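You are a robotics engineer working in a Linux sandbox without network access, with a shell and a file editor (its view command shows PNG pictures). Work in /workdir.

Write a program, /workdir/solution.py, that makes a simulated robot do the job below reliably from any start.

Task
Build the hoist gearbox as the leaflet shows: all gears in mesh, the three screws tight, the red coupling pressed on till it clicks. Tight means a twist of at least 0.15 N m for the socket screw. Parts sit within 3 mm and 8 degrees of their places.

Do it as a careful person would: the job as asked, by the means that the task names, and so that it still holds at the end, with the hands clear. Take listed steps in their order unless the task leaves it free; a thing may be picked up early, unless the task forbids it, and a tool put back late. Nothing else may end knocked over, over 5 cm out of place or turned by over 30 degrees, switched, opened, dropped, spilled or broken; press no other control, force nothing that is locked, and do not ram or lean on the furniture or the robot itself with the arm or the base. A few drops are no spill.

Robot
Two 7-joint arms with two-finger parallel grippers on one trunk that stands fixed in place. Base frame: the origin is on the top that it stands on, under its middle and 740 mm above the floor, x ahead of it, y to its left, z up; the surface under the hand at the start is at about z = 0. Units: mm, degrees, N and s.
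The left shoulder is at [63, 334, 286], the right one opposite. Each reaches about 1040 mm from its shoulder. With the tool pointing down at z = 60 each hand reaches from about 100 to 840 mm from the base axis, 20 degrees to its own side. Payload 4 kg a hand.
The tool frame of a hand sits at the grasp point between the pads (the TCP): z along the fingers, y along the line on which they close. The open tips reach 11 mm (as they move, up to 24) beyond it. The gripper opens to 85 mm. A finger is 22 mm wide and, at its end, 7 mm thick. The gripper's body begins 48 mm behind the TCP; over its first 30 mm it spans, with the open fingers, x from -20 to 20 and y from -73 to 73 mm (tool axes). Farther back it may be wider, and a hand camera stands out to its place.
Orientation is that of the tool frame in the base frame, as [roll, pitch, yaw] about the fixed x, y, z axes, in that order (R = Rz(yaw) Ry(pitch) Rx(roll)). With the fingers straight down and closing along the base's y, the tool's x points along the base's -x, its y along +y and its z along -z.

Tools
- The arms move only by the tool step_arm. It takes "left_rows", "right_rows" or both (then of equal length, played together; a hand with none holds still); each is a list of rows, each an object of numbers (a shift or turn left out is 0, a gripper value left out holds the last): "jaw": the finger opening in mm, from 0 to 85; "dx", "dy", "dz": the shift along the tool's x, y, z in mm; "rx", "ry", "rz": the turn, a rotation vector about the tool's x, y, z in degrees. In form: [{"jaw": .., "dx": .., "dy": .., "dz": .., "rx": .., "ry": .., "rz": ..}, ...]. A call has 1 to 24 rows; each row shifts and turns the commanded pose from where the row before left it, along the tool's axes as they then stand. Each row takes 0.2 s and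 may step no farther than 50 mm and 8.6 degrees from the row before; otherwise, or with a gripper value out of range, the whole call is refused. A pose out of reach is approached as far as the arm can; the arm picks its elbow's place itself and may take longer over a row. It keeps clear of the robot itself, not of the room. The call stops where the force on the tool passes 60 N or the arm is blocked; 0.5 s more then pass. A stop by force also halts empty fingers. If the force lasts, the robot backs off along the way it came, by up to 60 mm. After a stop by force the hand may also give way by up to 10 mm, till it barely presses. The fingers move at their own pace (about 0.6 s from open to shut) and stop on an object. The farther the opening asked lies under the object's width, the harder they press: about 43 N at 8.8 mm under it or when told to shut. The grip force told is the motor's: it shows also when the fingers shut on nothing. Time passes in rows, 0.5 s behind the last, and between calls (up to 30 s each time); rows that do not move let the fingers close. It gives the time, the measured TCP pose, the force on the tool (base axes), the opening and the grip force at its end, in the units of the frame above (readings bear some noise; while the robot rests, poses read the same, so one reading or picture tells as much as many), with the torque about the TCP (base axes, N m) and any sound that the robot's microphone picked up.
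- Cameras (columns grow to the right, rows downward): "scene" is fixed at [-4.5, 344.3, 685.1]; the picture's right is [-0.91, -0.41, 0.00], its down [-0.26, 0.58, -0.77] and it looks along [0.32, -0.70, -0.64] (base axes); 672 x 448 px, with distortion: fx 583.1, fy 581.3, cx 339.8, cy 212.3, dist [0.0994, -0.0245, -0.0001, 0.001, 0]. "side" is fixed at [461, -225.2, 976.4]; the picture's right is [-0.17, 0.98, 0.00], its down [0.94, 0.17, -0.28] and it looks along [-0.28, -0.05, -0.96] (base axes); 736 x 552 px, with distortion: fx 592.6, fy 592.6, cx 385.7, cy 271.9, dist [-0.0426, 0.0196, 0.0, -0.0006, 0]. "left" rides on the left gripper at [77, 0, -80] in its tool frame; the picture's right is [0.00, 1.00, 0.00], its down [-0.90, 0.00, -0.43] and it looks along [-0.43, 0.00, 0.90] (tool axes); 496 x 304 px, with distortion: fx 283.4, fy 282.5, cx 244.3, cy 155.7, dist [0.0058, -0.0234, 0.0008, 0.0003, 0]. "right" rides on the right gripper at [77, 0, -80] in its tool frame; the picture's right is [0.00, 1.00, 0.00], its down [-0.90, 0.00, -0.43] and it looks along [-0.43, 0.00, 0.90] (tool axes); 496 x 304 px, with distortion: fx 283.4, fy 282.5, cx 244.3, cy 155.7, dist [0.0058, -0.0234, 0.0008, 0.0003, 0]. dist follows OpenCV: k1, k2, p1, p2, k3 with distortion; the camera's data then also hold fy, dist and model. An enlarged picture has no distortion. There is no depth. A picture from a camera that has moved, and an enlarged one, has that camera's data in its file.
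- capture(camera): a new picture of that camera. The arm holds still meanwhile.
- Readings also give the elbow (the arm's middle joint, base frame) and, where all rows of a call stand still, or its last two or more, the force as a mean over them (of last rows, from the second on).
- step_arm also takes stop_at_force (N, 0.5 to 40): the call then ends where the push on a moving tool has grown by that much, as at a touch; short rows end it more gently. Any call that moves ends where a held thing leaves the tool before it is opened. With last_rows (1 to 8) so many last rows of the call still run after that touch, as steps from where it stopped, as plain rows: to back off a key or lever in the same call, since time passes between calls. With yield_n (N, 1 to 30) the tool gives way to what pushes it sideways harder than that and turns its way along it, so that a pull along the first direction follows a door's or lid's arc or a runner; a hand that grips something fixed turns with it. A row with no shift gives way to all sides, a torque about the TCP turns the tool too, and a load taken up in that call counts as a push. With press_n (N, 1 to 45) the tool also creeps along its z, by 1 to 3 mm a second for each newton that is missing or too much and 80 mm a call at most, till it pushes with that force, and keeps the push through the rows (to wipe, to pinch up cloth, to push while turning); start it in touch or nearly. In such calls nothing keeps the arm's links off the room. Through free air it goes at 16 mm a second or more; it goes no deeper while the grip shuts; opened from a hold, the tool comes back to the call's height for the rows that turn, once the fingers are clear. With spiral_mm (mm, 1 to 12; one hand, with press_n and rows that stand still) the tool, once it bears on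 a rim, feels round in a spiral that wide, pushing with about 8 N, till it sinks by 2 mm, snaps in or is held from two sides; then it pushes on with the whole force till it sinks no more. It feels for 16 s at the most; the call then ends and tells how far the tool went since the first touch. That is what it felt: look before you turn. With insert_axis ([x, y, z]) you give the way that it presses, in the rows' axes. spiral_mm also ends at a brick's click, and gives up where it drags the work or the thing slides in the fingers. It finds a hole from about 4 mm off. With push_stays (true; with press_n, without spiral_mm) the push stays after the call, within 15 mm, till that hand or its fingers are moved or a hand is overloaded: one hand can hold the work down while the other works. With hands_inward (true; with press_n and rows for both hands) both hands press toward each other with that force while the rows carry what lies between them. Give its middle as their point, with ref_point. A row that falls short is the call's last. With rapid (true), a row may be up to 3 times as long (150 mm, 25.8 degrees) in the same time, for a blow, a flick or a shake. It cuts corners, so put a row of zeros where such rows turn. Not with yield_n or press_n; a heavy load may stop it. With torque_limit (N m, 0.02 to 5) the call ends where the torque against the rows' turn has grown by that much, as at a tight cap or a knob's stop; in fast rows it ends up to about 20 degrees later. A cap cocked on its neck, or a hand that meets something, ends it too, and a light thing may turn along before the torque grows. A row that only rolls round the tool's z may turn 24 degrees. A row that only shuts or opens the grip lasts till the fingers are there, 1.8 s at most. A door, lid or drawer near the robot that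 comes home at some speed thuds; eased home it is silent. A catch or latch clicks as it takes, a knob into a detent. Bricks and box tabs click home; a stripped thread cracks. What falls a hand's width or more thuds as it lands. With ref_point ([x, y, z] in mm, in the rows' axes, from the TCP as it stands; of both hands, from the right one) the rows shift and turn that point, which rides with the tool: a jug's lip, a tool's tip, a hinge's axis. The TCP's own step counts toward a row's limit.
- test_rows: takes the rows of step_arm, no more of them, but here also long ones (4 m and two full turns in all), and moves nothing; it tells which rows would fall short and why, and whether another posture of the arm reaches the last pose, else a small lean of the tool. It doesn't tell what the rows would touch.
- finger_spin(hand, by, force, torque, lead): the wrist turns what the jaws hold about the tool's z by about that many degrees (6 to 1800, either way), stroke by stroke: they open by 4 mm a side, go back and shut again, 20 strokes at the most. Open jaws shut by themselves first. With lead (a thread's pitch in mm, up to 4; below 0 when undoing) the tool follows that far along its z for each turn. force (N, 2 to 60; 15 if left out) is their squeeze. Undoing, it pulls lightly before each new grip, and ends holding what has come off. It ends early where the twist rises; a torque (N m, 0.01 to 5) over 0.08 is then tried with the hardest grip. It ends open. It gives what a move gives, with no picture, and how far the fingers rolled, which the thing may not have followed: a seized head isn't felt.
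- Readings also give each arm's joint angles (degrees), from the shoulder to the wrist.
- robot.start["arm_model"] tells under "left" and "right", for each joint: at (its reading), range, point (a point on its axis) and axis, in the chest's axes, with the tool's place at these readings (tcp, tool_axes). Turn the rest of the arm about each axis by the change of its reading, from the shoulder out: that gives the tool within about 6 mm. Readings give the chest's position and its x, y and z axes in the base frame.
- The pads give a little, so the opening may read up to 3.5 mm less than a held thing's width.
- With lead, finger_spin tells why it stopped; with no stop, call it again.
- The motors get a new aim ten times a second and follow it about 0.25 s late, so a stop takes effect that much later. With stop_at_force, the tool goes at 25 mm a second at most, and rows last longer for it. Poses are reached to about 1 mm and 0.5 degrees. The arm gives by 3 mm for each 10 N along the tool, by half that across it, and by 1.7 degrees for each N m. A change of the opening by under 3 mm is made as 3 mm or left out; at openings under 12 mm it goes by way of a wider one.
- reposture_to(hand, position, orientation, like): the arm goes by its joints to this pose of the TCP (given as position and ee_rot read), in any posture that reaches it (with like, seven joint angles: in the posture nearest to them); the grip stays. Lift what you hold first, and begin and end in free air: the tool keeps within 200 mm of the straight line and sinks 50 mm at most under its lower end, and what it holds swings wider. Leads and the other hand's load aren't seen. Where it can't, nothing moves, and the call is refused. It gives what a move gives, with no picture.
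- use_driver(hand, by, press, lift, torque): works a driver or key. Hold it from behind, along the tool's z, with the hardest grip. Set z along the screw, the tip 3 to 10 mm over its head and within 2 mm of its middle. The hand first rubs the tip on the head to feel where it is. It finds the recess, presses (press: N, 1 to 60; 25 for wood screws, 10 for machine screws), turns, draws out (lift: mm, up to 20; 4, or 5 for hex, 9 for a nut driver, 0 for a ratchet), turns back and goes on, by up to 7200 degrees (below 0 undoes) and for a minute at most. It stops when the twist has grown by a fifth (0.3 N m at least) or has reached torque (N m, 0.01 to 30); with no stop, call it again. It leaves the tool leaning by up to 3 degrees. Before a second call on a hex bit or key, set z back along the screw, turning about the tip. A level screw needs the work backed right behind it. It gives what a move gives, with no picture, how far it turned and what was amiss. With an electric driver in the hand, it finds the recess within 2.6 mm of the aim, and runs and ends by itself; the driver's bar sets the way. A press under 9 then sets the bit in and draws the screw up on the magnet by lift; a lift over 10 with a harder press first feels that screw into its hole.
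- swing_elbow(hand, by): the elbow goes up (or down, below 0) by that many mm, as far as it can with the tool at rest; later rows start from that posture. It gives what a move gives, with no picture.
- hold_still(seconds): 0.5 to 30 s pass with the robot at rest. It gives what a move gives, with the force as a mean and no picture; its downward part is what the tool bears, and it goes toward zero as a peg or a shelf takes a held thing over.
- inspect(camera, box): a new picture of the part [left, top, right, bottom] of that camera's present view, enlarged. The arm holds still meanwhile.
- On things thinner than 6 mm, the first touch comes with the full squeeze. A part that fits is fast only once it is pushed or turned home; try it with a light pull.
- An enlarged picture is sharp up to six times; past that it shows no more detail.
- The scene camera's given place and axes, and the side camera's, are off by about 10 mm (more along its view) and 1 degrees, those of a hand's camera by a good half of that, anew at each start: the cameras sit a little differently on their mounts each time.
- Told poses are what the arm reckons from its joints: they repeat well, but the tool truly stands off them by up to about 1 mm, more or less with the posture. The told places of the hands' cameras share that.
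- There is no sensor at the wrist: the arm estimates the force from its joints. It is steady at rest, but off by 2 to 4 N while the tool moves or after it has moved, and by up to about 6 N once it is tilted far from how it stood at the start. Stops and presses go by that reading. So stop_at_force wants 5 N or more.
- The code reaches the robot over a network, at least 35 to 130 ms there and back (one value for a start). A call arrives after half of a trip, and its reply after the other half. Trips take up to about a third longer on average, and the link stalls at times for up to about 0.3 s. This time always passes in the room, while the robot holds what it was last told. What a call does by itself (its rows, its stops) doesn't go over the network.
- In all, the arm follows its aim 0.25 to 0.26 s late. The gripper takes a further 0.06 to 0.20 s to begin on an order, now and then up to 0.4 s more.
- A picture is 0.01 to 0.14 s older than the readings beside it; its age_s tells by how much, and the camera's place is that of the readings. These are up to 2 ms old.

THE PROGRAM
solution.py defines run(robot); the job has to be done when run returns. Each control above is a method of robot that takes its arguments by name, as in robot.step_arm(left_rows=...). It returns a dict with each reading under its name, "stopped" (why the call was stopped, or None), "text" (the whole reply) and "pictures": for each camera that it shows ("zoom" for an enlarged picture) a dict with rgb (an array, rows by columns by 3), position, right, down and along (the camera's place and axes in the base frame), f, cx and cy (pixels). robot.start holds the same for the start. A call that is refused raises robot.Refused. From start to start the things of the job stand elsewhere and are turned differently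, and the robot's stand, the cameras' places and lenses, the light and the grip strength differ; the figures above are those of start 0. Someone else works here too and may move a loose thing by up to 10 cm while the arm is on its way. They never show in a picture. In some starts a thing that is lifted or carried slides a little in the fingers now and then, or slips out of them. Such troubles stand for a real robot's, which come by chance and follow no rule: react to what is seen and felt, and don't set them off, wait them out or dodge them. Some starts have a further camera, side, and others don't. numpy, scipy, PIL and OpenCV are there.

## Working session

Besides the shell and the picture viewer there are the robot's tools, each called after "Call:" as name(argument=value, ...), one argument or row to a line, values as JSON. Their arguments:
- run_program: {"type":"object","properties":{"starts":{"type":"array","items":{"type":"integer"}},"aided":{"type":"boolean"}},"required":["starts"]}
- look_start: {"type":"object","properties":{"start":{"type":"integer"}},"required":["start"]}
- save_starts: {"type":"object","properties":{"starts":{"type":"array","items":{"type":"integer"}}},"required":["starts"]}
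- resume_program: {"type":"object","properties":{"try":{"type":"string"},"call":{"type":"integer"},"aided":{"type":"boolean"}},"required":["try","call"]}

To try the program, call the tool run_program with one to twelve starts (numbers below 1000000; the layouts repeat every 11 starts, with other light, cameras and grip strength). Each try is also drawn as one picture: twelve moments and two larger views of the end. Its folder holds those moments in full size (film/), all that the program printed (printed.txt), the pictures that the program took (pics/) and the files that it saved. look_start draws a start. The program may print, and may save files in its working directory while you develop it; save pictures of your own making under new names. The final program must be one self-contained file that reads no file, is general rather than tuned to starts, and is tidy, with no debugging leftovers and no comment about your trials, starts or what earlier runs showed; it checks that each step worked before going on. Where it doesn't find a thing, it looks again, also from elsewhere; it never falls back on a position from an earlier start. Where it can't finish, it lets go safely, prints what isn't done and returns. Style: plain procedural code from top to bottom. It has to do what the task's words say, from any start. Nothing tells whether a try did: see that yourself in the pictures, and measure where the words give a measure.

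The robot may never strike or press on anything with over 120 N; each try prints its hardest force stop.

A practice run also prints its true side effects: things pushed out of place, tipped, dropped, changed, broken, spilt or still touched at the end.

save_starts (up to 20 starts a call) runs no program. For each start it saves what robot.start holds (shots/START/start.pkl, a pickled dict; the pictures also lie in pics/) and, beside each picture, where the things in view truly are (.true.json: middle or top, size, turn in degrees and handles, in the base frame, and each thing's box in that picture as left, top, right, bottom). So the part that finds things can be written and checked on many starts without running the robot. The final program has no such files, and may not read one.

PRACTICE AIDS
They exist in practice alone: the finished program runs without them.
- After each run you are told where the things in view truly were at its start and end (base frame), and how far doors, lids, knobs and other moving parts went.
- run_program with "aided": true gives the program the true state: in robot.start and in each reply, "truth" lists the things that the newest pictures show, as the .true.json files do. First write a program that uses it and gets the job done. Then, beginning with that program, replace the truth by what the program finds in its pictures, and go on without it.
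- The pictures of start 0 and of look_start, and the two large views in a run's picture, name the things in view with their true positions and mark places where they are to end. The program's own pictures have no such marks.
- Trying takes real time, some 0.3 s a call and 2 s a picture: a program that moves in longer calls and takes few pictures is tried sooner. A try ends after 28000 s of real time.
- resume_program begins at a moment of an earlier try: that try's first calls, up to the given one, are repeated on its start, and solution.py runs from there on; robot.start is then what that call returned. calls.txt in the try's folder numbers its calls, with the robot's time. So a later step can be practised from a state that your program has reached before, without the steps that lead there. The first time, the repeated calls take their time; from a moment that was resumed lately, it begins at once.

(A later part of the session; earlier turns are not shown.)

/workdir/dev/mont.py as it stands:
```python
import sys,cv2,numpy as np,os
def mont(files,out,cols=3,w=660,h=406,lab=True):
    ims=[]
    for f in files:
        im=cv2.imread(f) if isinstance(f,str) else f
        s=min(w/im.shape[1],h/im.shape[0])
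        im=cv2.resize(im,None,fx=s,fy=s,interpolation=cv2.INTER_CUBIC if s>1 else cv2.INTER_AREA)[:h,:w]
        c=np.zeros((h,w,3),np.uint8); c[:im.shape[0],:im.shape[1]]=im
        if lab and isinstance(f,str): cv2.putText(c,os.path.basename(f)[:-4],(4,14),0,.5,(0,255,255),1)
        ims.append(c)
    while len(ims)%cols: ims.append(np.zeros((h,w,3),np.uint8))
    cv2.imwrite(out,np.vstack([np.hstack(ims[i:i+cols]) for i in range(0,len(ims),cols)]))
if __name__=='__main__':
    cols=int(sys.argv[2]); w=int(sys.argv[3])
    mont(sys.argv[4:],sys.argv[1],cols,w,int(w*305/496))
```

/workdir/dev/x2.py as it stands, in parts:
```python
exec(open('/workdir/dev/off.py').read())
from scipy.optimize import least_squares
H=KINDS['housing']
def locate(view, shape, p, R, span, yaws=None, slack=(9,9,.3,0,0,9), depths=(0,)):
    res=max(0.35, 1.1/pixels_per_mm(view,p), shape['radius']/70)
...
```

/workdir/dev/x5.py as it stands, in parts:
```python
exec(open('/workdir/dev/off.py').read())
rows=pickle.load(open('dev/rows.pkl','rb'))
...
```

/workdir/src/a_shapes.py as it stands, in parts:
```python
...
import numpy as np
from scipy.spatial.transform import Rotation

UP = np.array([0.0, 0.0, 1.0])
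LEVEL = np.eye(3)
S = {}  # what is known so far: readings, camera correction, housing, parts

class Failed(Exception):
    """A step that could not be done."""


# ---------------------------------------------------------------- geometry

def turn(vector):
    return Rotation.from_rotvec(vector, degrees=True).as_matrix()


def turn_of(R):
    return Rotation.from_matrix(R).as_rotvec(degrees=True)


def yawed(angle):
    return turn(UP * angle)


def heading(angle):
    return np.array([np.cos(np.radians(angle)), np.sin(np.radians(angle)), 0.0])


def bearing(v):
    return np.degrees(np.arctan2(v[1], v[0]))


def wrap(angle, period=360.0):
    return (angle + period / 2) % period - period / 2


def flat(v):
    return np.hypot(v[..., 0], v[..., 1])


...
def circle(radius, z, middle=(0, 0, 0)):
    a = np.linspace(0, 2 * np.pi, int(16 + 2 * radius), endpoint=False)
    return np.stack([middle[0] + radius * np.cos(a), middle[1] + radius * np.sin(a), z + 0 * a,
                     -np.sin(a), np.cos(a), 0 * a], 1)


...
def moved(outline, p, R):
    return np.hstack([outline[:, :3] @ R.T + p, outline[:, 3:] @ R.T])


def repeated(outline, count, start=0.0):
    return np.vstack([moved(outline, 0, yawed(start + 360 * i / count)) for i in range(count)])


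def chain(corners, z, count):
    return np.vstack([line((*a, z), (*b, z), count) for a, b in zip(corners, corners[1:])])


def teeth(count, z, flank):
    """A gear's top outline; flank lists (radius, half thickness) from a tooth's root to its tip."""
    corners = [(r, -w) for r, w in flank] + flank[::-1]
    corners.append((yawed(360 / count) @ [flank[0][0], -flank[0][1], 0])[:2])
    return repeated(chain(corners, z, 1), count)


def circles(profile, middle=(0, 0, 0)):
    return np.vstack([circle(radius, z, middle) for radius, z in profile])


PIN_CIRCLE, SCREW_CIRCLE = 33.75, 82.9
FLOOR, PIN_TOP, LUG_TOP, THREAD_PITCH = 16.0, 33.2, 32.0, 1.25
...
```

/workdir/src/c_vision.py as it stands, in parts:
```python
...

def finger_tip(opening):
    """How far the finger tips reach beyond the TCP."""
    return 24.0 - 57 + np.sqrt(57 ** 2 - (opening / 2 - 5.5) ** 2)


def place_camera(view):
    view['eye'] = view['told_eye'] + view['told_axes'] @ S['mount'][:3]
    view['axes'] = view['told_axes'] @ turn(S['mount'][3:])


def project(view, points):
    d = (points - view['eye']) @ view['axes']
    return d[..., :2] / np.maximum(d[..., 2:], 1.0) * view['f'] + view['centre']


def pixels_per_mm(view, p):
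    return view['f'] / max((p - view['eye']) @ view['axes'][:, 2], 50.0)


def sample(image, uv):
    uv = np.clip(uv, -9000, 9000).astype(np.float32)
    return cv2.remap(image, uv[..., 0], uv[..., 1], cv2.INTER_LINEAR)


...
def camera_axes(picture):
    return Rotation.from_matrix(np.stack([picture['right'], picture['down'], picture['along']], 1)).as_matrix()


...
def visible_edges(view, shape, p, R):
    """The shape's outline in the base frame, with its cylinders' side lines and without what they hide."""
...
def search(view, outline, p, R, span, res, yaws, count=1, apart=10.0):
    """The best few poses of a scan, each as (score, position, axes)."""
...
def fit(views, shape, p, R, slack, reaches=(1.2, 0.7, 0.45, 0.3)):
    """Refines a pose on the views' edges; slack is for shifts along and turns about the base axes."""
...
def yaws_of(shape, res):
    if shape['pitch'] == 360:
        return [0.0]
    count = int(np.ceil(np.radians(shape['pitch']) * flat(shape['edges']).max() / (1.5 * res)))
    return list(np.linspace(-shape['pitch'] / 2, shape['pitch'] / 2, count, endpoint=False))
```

```bash
cd /workdir && python3 - <<'E'
import re
s=open('src/a_shapes.py').read()
s=s.replace("from scipy.spatial.transform import Rotation","from scipy.optimize import least_squares\nfrom scipy.spatial import Delaunay\nfrom scipy.spatial.transform import Rotation")
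s=s.replace('''class Failed(Exception):
    """A step that could not be done."""
''','''class Failed(Exception):
    """A step that cannot be done."""


class Retry(Exception):
    """A try that went wrong and may be made again."""
''')
i=s.index('PIN_CIRCLE, SCREW_CIRCLE')
s=s[:i]+'''def posts(circle_radius, start, radius, top):
    return [(*circle_radius * heading(start + angle)[:2], 0, radius, top) for angle in (0, 120, 240)]


PIN_CIRCLE, SCREW_CIRCLE = 33.75, 82.9
FLOOR, PIN_TOP, BOSS_TOP, LUG_TOP, THREAD_PITCH = 16.0, 33.2, 24.0, 32.0, 1.25
PIN = circles([(3.8, PIN_TOP), (5.0, 32.0)])
BOSS = circles([(4.05, 23.1), (4.95, BOSS_TOP), (10.2, BOSS_TOP), (11.0, 23.1)], (SCREW_CIRCLE, 0, 0))
LUG = circles([(4.5, 15.1), (5.4, 16.0), (10.2, 16.0), (11.0, 15.2)], (SCREW_CIRCLE, 0, 0))
LIP = circles([(64.1, 21.0), (66.0, 20.8), (71.0, FLOOR)])
DOG = chain([(5.6, -4), (13.6, -4), (13.6, 4), (5.6, 4), (5.6, -4)], 28.6, 4)
GREY = ((-0.13, -0.14, -9), (0.14, 0.14, 9))

# edges: the outline that a picture shows; rounds: cylinders (radius, from z, to z) that hide edges and show side lines.
# solids: rings (x, y, inner radius, outer radius, top) to keep clear of.
# pitch: the turn after which the part looks the same; 360 stands for a round part.
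# skin: circles on its surface; tone: limits of their log red/green, green/blue and brightness.
# hint: the score in a wide view that is worth a close look; proof: the agreement needed in that.
# width: between the jaws; grip: the finger tips' height over its foot.
KINDS = {
    'housing': dict(
        edges=np.vstack([PIN, repeated(moved(PIN, [PIN_CIRCLE, 0, 0], LEVEL), 3), repeated(BOSS, 3, 60)]), rounds=[],
        solids=[(0, 0, 0, 71, FLOOR), (0, 0, 62.6, 67, 21), (0, 0, 0, 5, PIN_TOP), *posts(PIN_CIRCLE, 0, 5, PIN_TOP),
                *posts(SCREW_CIRCLE, 60, 11, BOSS_TOP), *posts(84, 0, 18, FLOOR)],
        pitch=120, radius=72, height=34, skin=[(50, FLOOR)], tone=GREY, hint=0.3, proof=0.5),
    'cover': dict(
        edges=np.vstack([circles([(7.5, 53.3), (8.4, 54.2), (18.2, 54.2), (19.1, 53.3), (70.3, 32)]), repeated(LUG, 3)]),
        rounds=[(19.1, 32.0, 53.3), (70.8, 0.0, 31.2)],
        solids=[(0, 0, 0, 71, 32), (0, 0, 0, 19.1, 54.2), *posts(SCREW_CIRCLE, 0, 11, 16)],
        pitch=120, radius=71, height=54.2, skin=[(45, 32)], tone=((-2, -2, -9), (0, -0.1, 9)), hint=0.42, proof=0.45,
        count=1, width=38.2, grip=35),
    'ring': dict(
        edges=np.vstack([teeth(42, 18, [(55.74, 2.75), (53.07, 1.72), (50.6, 0.84)]), circle(62.25, 18)]), rounds=[],
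        solids=[(0, 0, 50.6, 62.3, 18)],
        pitch=360 / 42, radius=62.3, height=18, skin=[(59, 18)], tone=GREY, hint=0.33, proof=0.5,
        count=1, width=12.4, grip=6.5),
    'planet': dict(
        edges=np.vstack([teeth(15, 16, [(15.75, 2.0), (18.4, 1.75), (21.1, 0.72)]), circle(8.15, 16)]), rounds=[],
        solids=[(0, 0, 0, 21.1, 16)],
        pitch=24, radius=21.1, height=16, skin=[(12, 16)], tone=GREY, hint=0.42, proof=0.5,
        count=3, width=41.9, grip=8),
    'coupling': dict(
        edges=np.vstack([circles([(14.6, 21.1), (15.0, 20.4), (15.0, 0.7)]), repeated(DOG, 3)]),
        rounds=[(15.0, 0.7, 20.4)], solids=[(0, 0, 0, 15, 29)],
        pitch=120, radius=15, height=29, skin=[(11, 21)], tone=((0.35, -9, -9), (9, 0.4, 9)), hint=0.35, proof=0.4,
        count=1, width=30, grip=5),
    'sun': dict(
        edges=np.vstack([teeth(12, 16, [(12.04, 2.0), (14.75, 1.73), (17.3, 0.74)]),
                         circles([(5.8, 76.2), (7.0, 75.0), (10.3, 24.2), (11.5, 22.9)])]),
        rounds=[(7.0, 24.2, 75.0), (11.5, 16.0, 22.9)], solids=[(0, 0, 0, 17.3, 24), (0, 0, 0, 7, 76.2)],
        pitch=30, radius=17.3, height=76.2, skin=[(4, 76), (7, 50), (12, 16)], tone=GREY, hint=0.3, proof=0.5,
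        count=1, width=14, grip=52),
    'screw': dict(
        edges=circles([(6.25, 24.0), (3.7, 24.1), (6.5, 16.2)]), rounds=[(6.5, 16.2, 23.6), (3.9, 9.0, 16.0)],
        solids=[(0, 0, 0, 6.5, 24)],
        pitch=360, radius=6.5, height=24, skin=[(5, 24), (6, 20)], tone=((-0.1, -0.1, -9), (0.4, 0.45, -0.15)),
        hint=0.6, proof=0.5, count=3, width=13, grip=17.5),
    'bush': dict(
        edges=circles([(8.0, 15.4), (7.15, 16.3), (6.1, 16.3), (5.25, 15.4), (8.0, 0.8)]), rounds=[(8.0, 0.8, 15.4)],
        solids=[(0, 0, 0, 8, 16.3)],
        pitch=360, radius=8, height=16.3, skin=[(6.6, 16.3), (8, 10), (8, 5)], tone=((0.02, 0.12, -1), (0.6, 2, 1)),
        hint=0.52, proof=0.5, count=4, width=16, grip=4.5),
}


'''
open('src/a_shapes.py','w').write(s)

s=open('src/c_vision.py').read()
i=s.index('def finger_tip'); j=s.index('def place_camera')
s=s[:i]+s[j:]
s=s.rstrip()+'''


def locate(view, shape, p, R, span, slack=(9, 9, 0.3, 0, 0, 9), depths=(0,), yaws=None):
    """Finds a shape within span of a pose, also nearer or farther by the depths. Gives agreement and pose."""
    res = max(0.3, 1.1 / pixels_per_mm(view, p), shape['radius'] / 70)
    outline = moved(visible_edges(view, shape, p, R), -p @ R, R.T)
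    ray = (p - view['eye']) / np.linalg.norm(p - view['eye'])
    _, p, R = max((search(view, outline, p + depth * ray, R, span, res, yaws or yaws_of(shape, res))[0]
                   for depth in depths), key=lambda found: found[0])
    return fit([view], shape, p, R, slack, np.array([2, 1.3, 1, 0.6]) * max(res, 0.45))


def tone_fits(view, shape, p, R):
    """Whether a part at this pose would be in plain view, and the picture has its colour there."""
    uv = project(view, circles(shape['skin'])[:, :3] @ R.T + p)[None]
    shown = sample(view['free'], uv)[0] > 0.5
    if shown.mean() < 0.7:
        return False
    red, green, blue = np.median(sample(view['rgb'], uv)[0][shown], 0) + 2
    tone = np.log([red / green, green / blue, green / np.median(view['rgb'][..., 1])])
    return np.all((tone > shape['tone'][0]) & (tone < shape['tone'][1]))


'''
open('src/c_vision.py','w').write(s)
E
cat > src/b_motion.py <<'E'
# ---------------------------------------------------------------- the hand and the room round it
# side: the bearing of the hand camera from the tool. lean: the tool's tilt about the jaws' closing line,
# above 0 with the camera on top. A part is a dict of its kind, position p and axes R.

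WRIST_LENGTH, ELBOW_FOLD = 309.0, 250.0  # TCP to wrist; the least distance of wrist and shoulder


def hand_axes(side, lean=0.0):
    return yawed(side) @ turn([0, -lean, 0]) @ np.diag([1.0, -1.0, -1.0])


def side_of(R):
    return bearing(R[:, 1]) + 90


def tool(hand='right'):
    reading = S['reading']
    return (np.array(reading[hand + '_position'], float),
            Rotation.from_euler('xyz', reading[hand + '_ee_rot'], degrees=True).as_matrix())


def finger_tip(opening):
    """How far the finger tips reach beyond the TCP."""
    return 24.0 - 57 + np.sqrt(57 ** 2 - (opening / 2 - 5.5) ** 2)


def azimuth(p):
    return bearing(p - S['shoulder'])


def twist_of(p, R):
    """About the angle of the arm's last joint in this pose."""
    return wrap(side_of(R) - azimuth(p))


def wrist_room(p, R):
    """How much farther the wrist is from the shoulder than the folded elbow allows."""
    return np.linalg.norm(p - WRIST_LENGTH * R[:, 2] - S['shoulder']) - ELBOW_FOLD


def box_points(spans, spacing):
    """Points along the edges of a box."""
    grid = np.stack(np.meshgrid(*(np.linspace(a, b, int(abs(b - a) / spacing) + 2) for a, b in spans)), -1).reshape(-1, 3)
    return grid[np.isclose(grid[:, :, None], spans).any(2).sum(1) >= 2]


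def hand_points(narrow, wide):
    """Points on the hand, in the tool frame, that take in the fingers from the one opening to the other."""
    tip, inner, outer = finger_tip(narrow), narrow / 2, wide / 2
    finger = np.vstack([box_points([(-11, 11), (inner, outer + 7.5), (tip - 11, tip)], 5),
                        box_points([(-11, 11), (inner, outer + 13.5), (tip - 36, tip - 11)], 9),
                        box_points([(-20, 20), (0, outer + 31), (-78, tip - 36)], 14)])
    return np.vstack([finger, finger * [1, -1, 1], box_points([(-56, 40), (-40, 40), (-170, -55)], 16),
                      box_points([(40, 102), (-22, 22), (-112, -76)], 12)])


def part_points(kind):
    """Points round a part's foot, in its own frame."""
    return np.vstack([circle(outer, 0, (x, y, 0))[::3, :3] for x, y, _, outer, _ in KINDS[kind]['solids']])


def solids(without=None):
    """The known things as upright rings (x, y, inner radius, outer radius, top), the arm's own column first."""
    rings = [(*S['shoulder'][:2], 0, 52, 300)]
    for part in S['parts']:
        if part is not without:
            for x, y, inner, outer, top in KINDS[part['kind']]['solids']:
                middle = part['p'] + part['R'] @ [x, y, top]
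                rings.append((*middle[:2], inner, outer, middle[2]))
    return np.array(rings)


def clearances(points, rings):
    """Each point's distance from the rings."""
    r = flat(points[:, None, :2] - rings[:, :2])
    sideways = np.maximum(r - rings[:, 3], np.where(rings[:, 2] > 0, rings[:, 2] - r, -np.inf))
    return np.maximum(sideways, points[:, 2:] - rings[:, 4]).min(1)


def hand_clearance(points, rings):
    """The hand's distance from the rings, and from the leaflet that leans back behind the farthest part."""
    return min(clearances(points, rings).min(), (S['far edge'] + 0.5 * points[:, 2] - points[:, 0]).min())


# ---------------------------------------------------------------- moving the arm

def rows_along(start, poses):
    rows = []
    for (p0, R0), (p1, R1) in zip([start] + poses, poses):
        step = np.r_[R0.T @ (p1 - p0), turn_of(R0.T @ R1)]
        rows.append(dict(zip(('dx', 'dy', 'dz', 'rx', 'ry', 'rz'), map(float, step))))
    return rows


def between(start, end, step, angle=8.0):
    (p0, R0), (p1, R1) = start, end
    rotation = turn_of(R1 @ R0.T)
    count = max(1, int(np.ceil(max(np.linalg.norm(p1 - p0) / step, np.linalg.norm(rotation) / angle))))
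    return [(p0 + (p1 - p0) * t, turn(rotation * t) @ R0) for t in np.arange(1, count + 1) / count]


def play(robot, poses, jaws=(), **options):
    """Runs the right hand through the poses. Gives why it was stopped, or None."""
    rows = rows_along(S['aim'], poses)
    for row, jaw in zip(rows, jaws):
        row['jaw'] = float(jaw)
    for first in range(0, len(rows), 24):
        reading = S['reading'] = robot.step_arm(right_rows=rows[first:first + 24], **options)
        S['aim'] = tool() if reading['stopped'] or 'press_n' in options else poses[:first + 24][-1]
        S['clicks'] += reading['text'].count('click')
        note_reply(reading, options)  #dbg
        if S['held'] and reading['right_opening'] < KINDS[S['held']['part']['kind']]['width'] - 5:
            raise Retry('it slipped out of the fingers')
        if reading['stopped']:
            return reading['stopped']
    return None


def move(robot, p, R=None, step=25.0, **options):
    return play(robot, between(S['aim'], (p, S['aim'][1] if R is None else R), step), **options)


def rise(robot, height, step=15.0):
    return move(robot, S['aim'][0] + height * UP, step=step)


def set_jaws(robot, opening):
    play(robot, [S['aim']], [opening])
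    return S['reading']['right_opening']


def swing(start, end, step):
    """Poses that lead round the arm's base, so that neither the elbow nor the last joint meets its limit."""
    ends = np.array([np.r_[flat(p - S['shoulder']), azimuth(p), p[2], twist_of(p, R), turn_of(hand_axes(side_of(R)).T @ R)]
                     for p, R in (start, end)])
    last_joint = S['reading']['right_joint angles'][6]
    ends[0, 3] = last_joint + wrap(ends[0, 3] - last_joint)
    span = ends[1] - ends[0]
    length = np.linalg.norm([span[0], np.radians(span[1]) * ends[:, 0].max(), span[2]])
    count = max(1, int(np.ceil(max(length / step, np.linalg.norm([span[1] + span[3], *span[4:]]) / 7.5))))
    poses = [start]
    for t in np.arange(1, count) / count:
        radius, around, z, twist, *tilted = ends[0] + span * t
        p, R = S['shoulder'] * [1, 1, 0] + radius * heading(around) + z * UP, hand_axes(around + twist) @ turn(tilted)
        while wrist_room(p, R) < 3:
            p = p + 2 * heading(around)
        poses += between(poses[-1], (p, R), 48, 8.4)
    return (poses + between(poses[-1], end, 48, 8.4))[1:]


def travel(robot, p, R, jaws=None):
    """Goes up as far as the things on the way make it needful, across, and down to the pose."""
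    held, (p0, R0), opening = S['held'], S['aim'], S['reading']['right_opening']
    hand = hand_points(*sorted([opening, opening if jaws is None else jaws]))
    load = part_points(held['part']['kind']) @ held['R'].T + held['p'] if held else hand[:1]
    rings, step = solids(held['part'] if held else None)[1:], 28 if held else 45
    for height in np.arange(min(p0[2], p[2]), 330, 6):
        start, end = (np.r_[p0[:2], max(p0[2], height)], R0), (np.r_[p[:2], max(p[2], height)], R)
        clouds = (np.vstack([hand, load]) @ Rq.T + q for q, Rq in [start] + swing(start, end, 15))
        if all(cloud[:, 2].min() > 22 and (not len(rings) or clearances(cloud, rings).min() > 8) for cloud in clouds):
            break
    up = between(S['aim'], start, step / 2)
    poses = up + swing(start, end, step) + between(end, (p, R), step / 2)
    stopped = play(robot, poses, [] if jaws is None else [S['jaws']] * len(up) + [jaws])
    off = np.linalg.norm(tool()[0] - p)
    if stopped or off > 8:
        S['aim'] = tool()
        raise Retry(f'the hand did not get to its place ({stopped})')
    if off > 2 and not held:
        S['aim'] = tool()
        move(robot, p, R)


def settle(robot, p, R, within=0.3, tries=4):
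    """Takes up the joints' play and sag until the measured pose is the wanted one."""
    for _ in range(tries):
        p_now, R_now = tool()
        if flat(p - p_now) < within and abs(p[2] - p_now[2]) < 0.8 and np.linalg.norm(turn_of(R @ R_now.T)) < within:
            return
        move(robot, S['aim'][0] + 0.8 * (p - p_now), turn(0.8 * turn_of(R @ R_now.T)) @ S['aim'][1])


def park_left_arm(robot):
    p, R = tool('left')
    shoulder = np.array(robot.start['arm_model']['left']['point'][0]) * [1, 1, 0]
    around = bearing(p - shoulder)
    poses = [(p, R)]
    for t in np.linspace(0.25, 1, 4):
        goal = shoulder + 330 * heading(around + (30 - around) * t) + 390 * UP
        poses += between(poses[-1], (goal, yawed((30 - around) * t) @ R), 45)
    rows = rows_along(poses[0], poses[1:])
    for first in range(0, len(rows), 24):
        S['reading'] = robot.step_arm(left_rows=rows[first:first + 24])


E
python3 - <<'E'
s=open('/workdir/src/b_motion.py').read()
s=s.replace("""    for row, jaw in zip(rows, jaws):
        row['jaw'] = float(jaw)
""","""    for row, jaw in zip(rows, jaws):
        if jaw is not None:
            row['jaw'] = float(jaw)
""").replace("[] if jaws is None else [S['jaws']] * len(up) + [jaws])","[None] * len(up) + [jaws])")
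open('/workdir/src/b_motion.py','w').write(s)
E
cat > src/d_survey.py <<'E'
# ---------------------------------------------------------------- finding the things

def get_ready(robot):
    S.clear()
    S.update(reading=robot.start, mount=np.zeros(6), parts=[], held=None, clicks=0)
    S['shoulder'] = np.array(robot.start['arm_model']['right']['point'][0]) * [1, 1, 0] + robot.start['chest position']
    S['aim'] = p, R = tool()
    picture = robot.start['pictures']['right']
    S['lens'] = dict(f=picture['f'], centre=np.array([picture['cx'], picture['cy']]), size=picture['rgb'].shape[1::-1],
                     offset=R.T @ (picture['position'] - p), axes=R.T @ camera_axes(picture))
    park_left_arm(robot)
    travel(robot, S['shoulder'] * [1, 1, 0] + 330 * heading(-45) + 300 * UP, hand_axes(-45, 12))


def lookouts(shift=0):
    """Poses from which the hand camera sees the table round the right arm."""
    return [(S['shoulder'] * [1, 1, 0] + radius * heading(around + shift) + z * UP, hand_axes(around + shift, lean))
            for radius, z, lean, arounds in ((360, 240, 12, (-45, -5, 35, 70)), (190, 190, 0, (95, 45, -10, -65)))
            for around in arounds]


def hints(view, kind, z=0.0):
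    """Poses in a wide view at which a part of this kind may stand at the height z, the likeliest first."""
    shape = KINDS[kind]
    outline = np.vstack([shape['edges'], LIP]) if kind == 'housing' else shape['edges']
    ray = view['axes'][:, 2]
    middle = view['eye'] + ray * (z - view['eye'][2]) / ray[2]
    res = max(1.0, shape['radius'] / 35)
    found = search(view, outline, middle, LEVEL, 0.8 * view['eye'][2], res, yaws_of(shape, 1.5 * res),
                   8 if shape['radius'] < 25 else 2, shape['radius'])
    return [(p, R) for score, p, R in found if score > shape['hint'] and tone_fits(view, shape, p, R)]


def close_look(robot, kind, p, span):
    shape = KINDS[kind]
    return look(robot, p + shape['height'] / 2 * UP, max(flat(shape['edges']).max(), 0.55 * shape['height']) + span + 4)


def examine(robot, kind, p, R, span, **options):
    """Takes a close look for a part near the pose. Gives its pose, or None."""
    view = close_look(robot, kind, p, span)
    share, p, R = locate(view, KINDS[kind], p, R, span, **options)
    note('examine', kind, view['n'], share, p, bearing(R[:, 0]), tone_fits(view, KINDS[kind], p, R))  #dbg
    return (p, R) if share > KINDS[kind]['proof'] and tone_fits(view, KINDS[kind], p, R) else None


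def find_housing(robot):
    for p, R in lookouts()[1:] + lookouts(-18):
        travel(robot, p, R, 85)
        for hint in hints(look(robot), 'housing'):
            pose = examine(robot, 'housing', *hint, 6, slack=(9, 9, 9, 1, 1, 9), depths=(-15, -5, 5, 15))
            if pose:
                S['housing'] = dict(kind='housing', p=pose[0] * [1, 1, 0], R=yawed(bearing(pose[1][:, 0])), home=True)
                S['parts'].append(S['housing'])
                return
    raise Failed('the housing was not found')


def calibrate(robot):
    """Corrects the hand camera's place, and the housing's, from views of the housing from several sides."""
    housing, views, marks = S['housing'], [], []
    keys = np.array([(x, y, top) for x, y, _, _, top in KINDS['housing']['solids'] if top > 22])

    def errors(x):
        S['mount'] = x[:6]
        points = keys @ (yawed(x[8]) @ housing['R']).T + housing['p'] + [x[6], x[7], 0]
        rows = [x[:6] / [30, 30, 30, 4, 4, 4]]
        for view, mark in zip(views, marks):
            place_camera(view)
            rows.append((project(view, points) - mark).ravel() / pixels_per_mm(view, housing['p']))
        return np.concatenate(rows)

    for twist, lean, distance, aside in ((0, 0, 150, 0), (0, 0, 110, 45), (100, 0, 110, 0), (50, -25, 120, 0),
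                                         (-50, 15, 110, 0), (-100, 0, 110, 0), (0, 0, 110, -45), (0, 0, 90, 0)):
        middle = housing['p'] + BOSS_TOP * UP
        R = hand_axes(azimuth(middle) + twist, lean)
        travel(robot, middle - distance * R[:, 2] + aside * R[:, 1], R)
        view = look(robot, middle, 100)
        share, p, R = locate(view, KINDS['housing'], housing['p'], housing['R'], 25, (9, 9, 9, 1, 1, 9),
                             (-4, 0, 4) if views else range(-20, 21, 4), range(-4, 5))
        if share > KINDS['housing']['proof']:
            views.append(view)
            marks.append(project(view, keys @ R.T + p))
            x = least_squares(errors, np.r_[S['mount'], 0, 0, 0], loss='soft_l1', f_scale=0.5).x
            misses = errors(x)[6:]
            housing.update(p=housing['p'] + [x[6], x[7], 0], R=yawed(x[8]) @ housing['R'])
    if len(views) < 5 or np.median(np.abs(misses)) > 0.6:
        raise Failed('the hand camera could not be calibrated on the housing')
    note('calibrated', len(views), S['mount'], housing['p'], bearing(housing['R'][:, 0]), np.sqrt((misses ** 2).mean()))  #dbg


def parts_of(kind, home=None):
    return [part for part in S['parts'] if part['kind'] == kind and home in (None, part['home'])]


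def missing_kinds():
    return [kind for kind, shape in KINDS.items() if len(parts_of(kind)) < shape.get('count', 0)]


def look_round(robot):
    """Adds the missing parts that show from where the hand is."""
    view = look(robot)
    for kind in missing_kinds():
        for p, R in hints(view, kind, 10 if kind == 'screw' else 0):
            if kind in missing_kinds() and clearances(part_points(kind) * 0.5 @ R.T + p, solids()).min() > 0:
                pose = examine(robot, kind, p, R, 5)
                if pose:
                    S['parts'].append(dict(kind=kind, p=pose[0], R=pose[1], home=False))


def survey(robot):
    for p, R in lookouts()[::-1] + lookouts(-18):
        if not missing_kinds():
            return
        travel(robot, p, R, 85)
        look_round(robot)


E
cat > dev/hooks.py <<'E'
# ---- development hooks
import pickle as _pk, time as _time, base64 as _b64, zlib as _zl, traceback as _tb
np.set_printoptions(precision=2, suppress=True, linewidth=200)
_look = look
_N = [0]
_CALLS = [0]
_LOG = open('log.txt', 'w')
_FULL = open('full.txt', 'w')
def _fmt(a):
    return f'{a:.2f}' if isinstance(a, (float, np.floating)) else str(a)
def note(*a):
    line = f"[{_CALLS[0]} t{S['reading']['time_s']:.0f}] " + ' '.join(map(_fmt, a))
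    print(line, file=_LOG, flush=True); print(line, file=_FULL, flush=True)
_SKIP = ('time_s', 'left_', 'right_', 'right joints', 'chest ')
def note_reply(r, options):
    extra = ' | '.join(l for l in r['text'].splitlines() if not l.startswith(_SKIP))
    print(f"   #{_CALLS[0]} {r['right_position']} {r['right_ee_rot']} F{r['right_wrist_force']} T{r['right_torque']} o{r['right_opening']} g{r['right_gripper_force']} j{np.round(r['right_joint angles']).astype(int).tolist()} {options or ''} {extra}", file=_FULL, flush=True)
    if extra and 'changed by as much' not in extra: print(f'   #{_CALLS[0]} {extra}', file=_LOG, flush=True)
def look(robot, point=None, radius=None):
    v = _look(robot, point, radius)
    _pk.dump({k: v[k] for k in ('rgb', 'f', 'centre', 'told_eye', 'told_axes', 'tool', 'opening')} | dict(mount=S['mount'].copy(), point=point, parts=S['parts'], held=S['held']), open(f'v{_N[0]:03d}.pkl', 'wb'))
    v['n'] = _N[0]; _N[0] += 1
    return v
class _Proxy:
    def __init__(self, robot): self._r = robot; self.start = robot.start; self.Refused = robot.Refused
    def __getattr__(self, name):
        f = getattr(self._r, name)
        def call(**k):
            _CALLS[0] += 1
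            return f(**k)
        return call
def checkpoint(name):
    note('CHECKPOINT', name, 'call', _CALLS[0])
    st = dict(S); st['reading'] = {k: v for k, v in S['reading'].items() if k != 'pictures'}
    _pk.dump((st, _CALLS[0]), open(f'state_{name}.pkl', 'wb'))
_STATE = None
def _resume():
    if _STATE is None: return False
    st, _CALLS[0] = _pk.loads(_zl.decompress(_b64.b64decode(_STATE)))
    S.clear(); S.update(st)
    return True
E
cat > dev/build.py <<'E'
"""build.py final | dev MAIN [STATE.pkl]"""
import sys, glob, base64, zlib, re
src=''.join(open(f).read() for f in sorted(glob.glob('/workdir/src/*.py')))
if sys.argv[1]=='final':
    src=''.join(l for l in src.splitlines(True) if not l.rstrip().endswith('#dbg')).rstrip()+'\n'
else:
    hooks=open('/workdir/dev/hooks.py').read()
    if len(sys.argv)>3:
        hooks=hooks.replace('_STATE = None','_STATE = %r'%base64.b64encode(zlib.compress(open(sys.argv[3],'rb').read())).decode())
        import pickle; print('resume at call',pickle.load(open(sys.argv[3],'rb'))[1])
    src+='\n'+hooks+'\n'+open('/workdir/dev/'+sys.argv[2]+'.py').read()
compile(src,'solution.py','exec')
open('/workdir/solution.py','w').write(src)
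E
cat > dev/t_survey.py <<'E'
def run(robot):
    robot = _Proxy(robot); t = _time.time()
    get_ready(robot)
    find_housing(robot)
    calibrate(robot)
    survey(robot)
    print('missing', missing_kinds(), _time.time() - t, _time.process_time())
    checkpoint('survey')
E
sed -i 's/^S\[.mount.\]=np.zeros(6)$/S["mount"]=np.zeros(6)\ndef note(*a): print(*a)/' dev/off.py
python3 dev/build.py dev t_survey
```

```text
(no output)
```

Call:
run_program(
  starts=[0,3,5],
)

```text
start 0: the program ran to its end; ended at 107 s after 51 calls; force stops 0; side effects: none; picture: runs/010_start0/film.png
truly, at the start (base frame, mm): bronze bush middle [171.0, -205.0, 8.0], turned -59.0 degrees; bronze bush middle [225.0, -207.0, 8.0], turned -126.0 degrees; bronze bush middle [214.0, -304.0, 8.0], turned -116.0 degrees; bronze bush middle [222.0, -260.0, 8.0], turned -102.0 degrees; planet gear middle [136.0, -145.0, 8.0], turned -75.0 degrees; planet gear middle [135.0, -263.0, 8.0], turned -94.0 degrees; planet gear middle [179.0, -367.0, 8.0], turned -65.0 degrees; sun gear shaft middle [210.0, -486.0, 38.0], turned -81.0 degrees; ring gear middle [371.0, -463.0, 9.0], turned -82.0 degrees; gearbox cover middle [384.0, -280.0, 27.0], turned -30.0 degrees; socket screw middle [395.0, -35.0, 22.0], turned -90.0 degrees; socket screw middle [395.0, -75.0, 22.0], turned -90.0 degrees; socket screw middle [395.0, -115.0, 22.0], turned -90.0 degrees; drive coupling middle [266.0, -501.0, 15.0], turned -87.0 degrees; leaflet middle [584.0, -215.0, 133.0], turned -90.0 degrees; hex key middle [455.0, -75.0, 13.0], turned -90.0 degrees
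truly, at the end (base frame, mm): bronze bush middle [171.0, -205.0, 8.0], turned -59.0 degrees; bronze bush middle [225.0, -207.0, 8.0], turned -126.0 degrees; bronze bush middle [214.0, -304.0, 8.0], turned -116.0 degrees; bronze bush middle [222.0, -260.0, 8.0], turned -102.0 degrees; planet gear middle [136.0, -145.0, 8.0], turned -75.0 degrees; planet gear middle [135.0, -263.0, 8.0], turned -94.0 degrees; planet gear middle [179.0, -367.0, 8.0], turned -65.0 degrees; sun gear shaft middle [210.0, -486.0, 38.0], turned -81.0 degrees; ring gear middle [371.0, -463.0, 9.0], turned -82.0 degrees; gearbox cover middle [384.0, -280.0, 27.0], turned -30.0 degrees; socket screw middle [395.0, -35.0, 22.0], turned -90.0 degrees; socket screw middle [395.0, -75.0, 22.0], turned -90.0 degrees; socket screw middle [395.0, -115.0, 22.0], turned -90.0 degrees; drive coupling middle [266.0, -501.0, 15.0], turned -87.0 degrees; leaflet middle [584.0, -215.0, 133.0], turned -90.0 degrees; hex key middle [455.0, -75.0, 13.0], turned -90.0 degrees
missing [] 131.1515142917633 50.612792757

start 3: the program ran to its end; ended at 120 s after 54 calls; force stops 0; side effects: none; picture: runs/010_start3/film.png
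truly, at the start (base frame, mm): bronze bush middle [174.0, -243.0, 8.0], turned -89.0 degrees; bronze bush middle [212.0, -237.0, 8.0], turned -118.0 degrees; bronze bush middle [209.0, -318.0, 8.0], turned -92.0 degrees; bronze bush middle [258.0, -355.0, 8.0], turned -75.0 degrees; planet gear middle [106.0, -130.0, 8.0], turned -117.0 degrees; planet gear middle [125.0, -206.0, 8.0], turned -84.0 degrees; planet gear middle [144.0, -302.0, 8.0], turned -91.0 degrees; sun gear shaft middle [69.0, -458.0, 38.0], turned -94.0 degrees; ring gear middle [401.0, -485.0, 9.0], turned -94.0 degrees; gearbox cover middle [384.0, -280.0, 27.0], turned -30.0 degrees; socket screw middle [395.0, -35.0, 22.0], turned -90.0 degrees; socket screw middle [395.0, -75.0, 22.0], turned -90.0 degrees; socket screw middle [395.0, -115.0, 22.0], turned -90.0 degrees; drive coupling middle [275.0, -441.0, 15.0], turned -73.0 degrees; leaflet middle [584.0, -215.0, 133.0], turned -90.0 degrees; hex key middle [455.0, -75.0, 13.0], turned -90.0 degrees
truly, at the end (base frame, mm): bronze bush middle [174.0, -243.0, 8.0], turned -89.0 degrees; bronze bush middle [212.0, -237.0, 8.0], turned -118.0 degrees; bronze bush middle [209.0, -318.0, 8.0], turned -92.0 degrees; bronze bush middle [258.0, -355.0, 8.0], turned -75.0 degrees; planet gear middle [106.0, -130.0, 8.0], turned -117.0 degrees; planet gear middle [125.0, -206.0, 8.0], turned -84.0 degrees; planet gear middle [144.0, -302.0, 8.0], turned -91.0 degrees; sun gear shaft middle [69.0, -458.0, 38.0], turned -94.0 degrees; ring gear middle [401.0, -485.0, 9.0], turned -94.0 degrees; gearbox cover middle [384.0, -280.0, 27.0], turned -30.0 degrees; socket screw middle [395.0, -35.0, 22.0], turned -90.0 degrees; socket screw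 middle [395.0, -75.0, 22.0], turned -90.0 degrees; socket screw middle [395.0, -115.0, 22.0], turned -90.0 degrees; drive coupling middle [275.0, -441.0, 15.0], turned -73.0 degrees; leaflet middle [584.0, -215.0, 133.0], turned -90.0 degrees; hex key middle [455.0, -75.0, 13.0], turned -90.0 degrees
missing [] 146.60885000228882 60.061222529

start 5: the program ran to its end; ended at 116 s after 62 calls; force stops 0; side effects: none; picture: runs/010_start5/film.png
truly, at the start (base frame, mm): bronze bush middle [217.0, -247.0, 8.0], turned -73.0 degrees; bronze bush middle [254.0, -261.0, 8.0], turned -115.0 degrees; bronze bush middle [192.0, -202.0, 8.0], turned -95.0 degrees; bronze bush middle [198.0, -395.0, 8.0], turned -95.0 degrees; planet gear middle [59.0, -104.0, 8.0], turned -76.0 degrees; planet gear middle [101.0, -235.0, 8.0], turned -91.0 degrees; planet gear middle [210.0, -333.0, 8.0], turned -65.0 degrees; sun gear shaft middle [91.0, -422.0, 38.0], turned -119.0 degrees; ring gear middle [403.0, -467.0, 9.0], turned -89.0 degrees; gearbox cover middle [384.0, -280.0, 27.0], turned -30.0 degrees; socket screw middle [395.0, -35.0, 22.0], turned -90.0 degrees; socket screw middle [395.0, -75.0, 22.0], turned -90.0 degrees; socket screw middle [395.0, -115.0, 22.0], turned -90.0 degrees; drive coupling middle [237.0, -497.0, 15.0], turned -65.0 degrees; hex key middle [455.0, -75.0, 13.0], turned -90.0 degrees; thrust washer middle [420.0, 145.0, 12.0], turned -90.0 degrees
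truly, at the end (base frame, mm): bronze bush middle [217.0, -247.0, 8.0], turned -73.0 degrees; bronze bush middle [254.0, -261.0, 8.0], turned -115.0 degrees; bronze bush middle [192.0, -202.0, 8.0], turned -95.0 degrees; bronze bush middle [198.0, -395.0, 8.0], turned -95.0 degrees; planet gear middle [59.0, -104.0, 8.0], turned -76.0 degrees; planet gear middle [101.0, -235.0, 8.0], turned -91.0 degrees; planet gear middle [210.0, -333.0, 8.0], turned -65.0 degrees; sun gear shaft middle [91.0, -422.0, 38.0], turned -119.0 degrees; ring gear middle [403.0, -467.0, 9.0], turned -89.0 degrees; gearbox cover middle [384.0, -280.0, 27.0], turned -30.0 degrees; socket screw middle [395.0, -35.0, 22.0], turned -90.0 degrees; socket screw middle [395.0, -75.0, 22.0], turned -90.0 degrees; socket screw middle [395.0, -115.0, 22.0], turned -90.0 degrees; drive coupling middle [237.0, -497.0, 15.0], turned -65.0 degrees; leaflet middle [584.0, -215.0, 133.0], turned -90.0 degrees; hex key middle [455.0, -75.0, 13.0], turned -90.0 degrees
missing [] 135.75889444351196 51.193975166
```

```bash
cd /workdir && cat runs/010_start3/log.txt; cat runs/010_start5/log.txt; head -8 runs/010_start3/calls.txt | cut -c1-150; tail -2 runs/010_start3/calls.txt | cut -c1-150
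```

```text
[7 t15] examine housing 2 0.36 [264.71 -77.81 -14.82] 3.88 True
[10 t28] examine housing 4 0.69 [259.47 -76.76   6.61] -120.13 True
[26 t67] calibrated 8 [-1.02 10.47 10.88 -0.24  0.21 -0.15] [255.22 -89.93   0.  ] -119.81 0.23
[29 t72] examine planet 14 1.00 [ 143.28 -302.49   -0.18] 5.29 True
[30 t72] examine coupling 15 0.71 [ 274.41 -440.97   -0.16] 47.09 True
[31 t72] examine sun 16 0.83 [  68.64 -459.2    -0.17] -3.83 True
[32 t72] examine bush 17 0.84 [ 256.97 -354.76    0.02] 2.26 True
[35 t82] examine bush 19 0.84 [ 209.03 -317.96    0.03] 0.50 True
[36 t82] examine bush 20 0.85 [ 211.81 -237.05    0.04] -0.85 True
[37 t82] examine bush 21 0.79 [ 173.23 -243.09    0.04] -0.38 True
[40 t86] examine planet 23 1.00 [ 125.18 -205.68   -0.08] -12.05 True
[41 t86] examine planet 24 1.00 [ 106.22 -129.89   -0.16] 3.15 True
[48 t98] examine cover 28 0.80 [ 390.55 -270.29   -0.09] 0.12 True
[49 t98] examine screw 29 0.77 [395.01 -75.17  10.  ] 0.12 True
[50 t98] examine screw 30 0.78 [394.96 -35.26  10.01] 1.71 True
[51 t98] examine screw 31 0.77 [ 395.11 -115.48   10.01] -1.88 True
[54 t120] examine ring 33 0.98 [ 400.94 -485.02   -0.04] -3.45 True
[54 t120] CHECKPOINT survey call 54
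[7 t15] examine housing 2 0.65 [260.85 -91.8  -10.35] 0.23 True
[23 t53] calibrated 8 [-4.14  7.49 -8.9   0.14  0.1   0.24] [255.38 -90.54   0.  ] -0.08 0.17
[26 t58] examine planet 12 0.94 [ 100.5  -234.14   -0.15] 4.43 True
[27 t58] examine coupling 13 0.74 [ 235.64 -496.67   -0.04] 55.01 True
[28 t58] examine sun 14 0.92 [  90.2  -422.12   -0.16] 1.19 True
[29 t58] examine bush 15 0.84 [ 196.99 -394.83    0.06] 1.60 True
[32 t68] examine planet 17 1.00 [ 209.2  -333.54   -0.12] 7.11 True
[33 t68] examine bush 18 0.86 [ 190.83 -201.8     0.04] 0.55 True
[34 t68] examine bush 19 0.90 [ 253.54 -261.54    0.03] 0.89 True
[35 t68] examine bush 20 0.87 [ 216.04 -247.33    0.03] -0.14 True
[38 t72] examine planet 22 1.00 [  59.27 -103.54   -0.24] -4.10 True
[45 t83] examine cover 26 0.82 [ 389.97 -271.35   -0.22] -0.13 True
[46 t83] examine screw 27 0.72 [ 395.17 -116.65   10.01] 1.75 False
[47 t83] examine screw 28 0.78 [395.34 -76.16  10.01] -6.96 False
[48 t83] examine screw 29 0.78 [395.43 -36.15  10.  ] -1.70 True
[52 t106] examine ring 31 1.00 [ 401.7  -467.36   -0.41] 0.96 True
[53 t106] examine screw 32 0.67 [ 394.93 -116.15   10.01] 2.05 True
[62 t116] examine screw 37 0.70 [394.89 -76.01  10.01] -1.22 True
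[62 t116] CHECKPOINT survey call 62
1 4.2 s step_arm
2 9.0 s step_arm
3 11.4 s step_arm
4 11.5 s inspect
5 15.4 s step_arm
6 15.5 s inspect
7 17.0 s inspect
8 28.2 s step_arm
53 120.0 s inspect
54 120.2 s inspect
```

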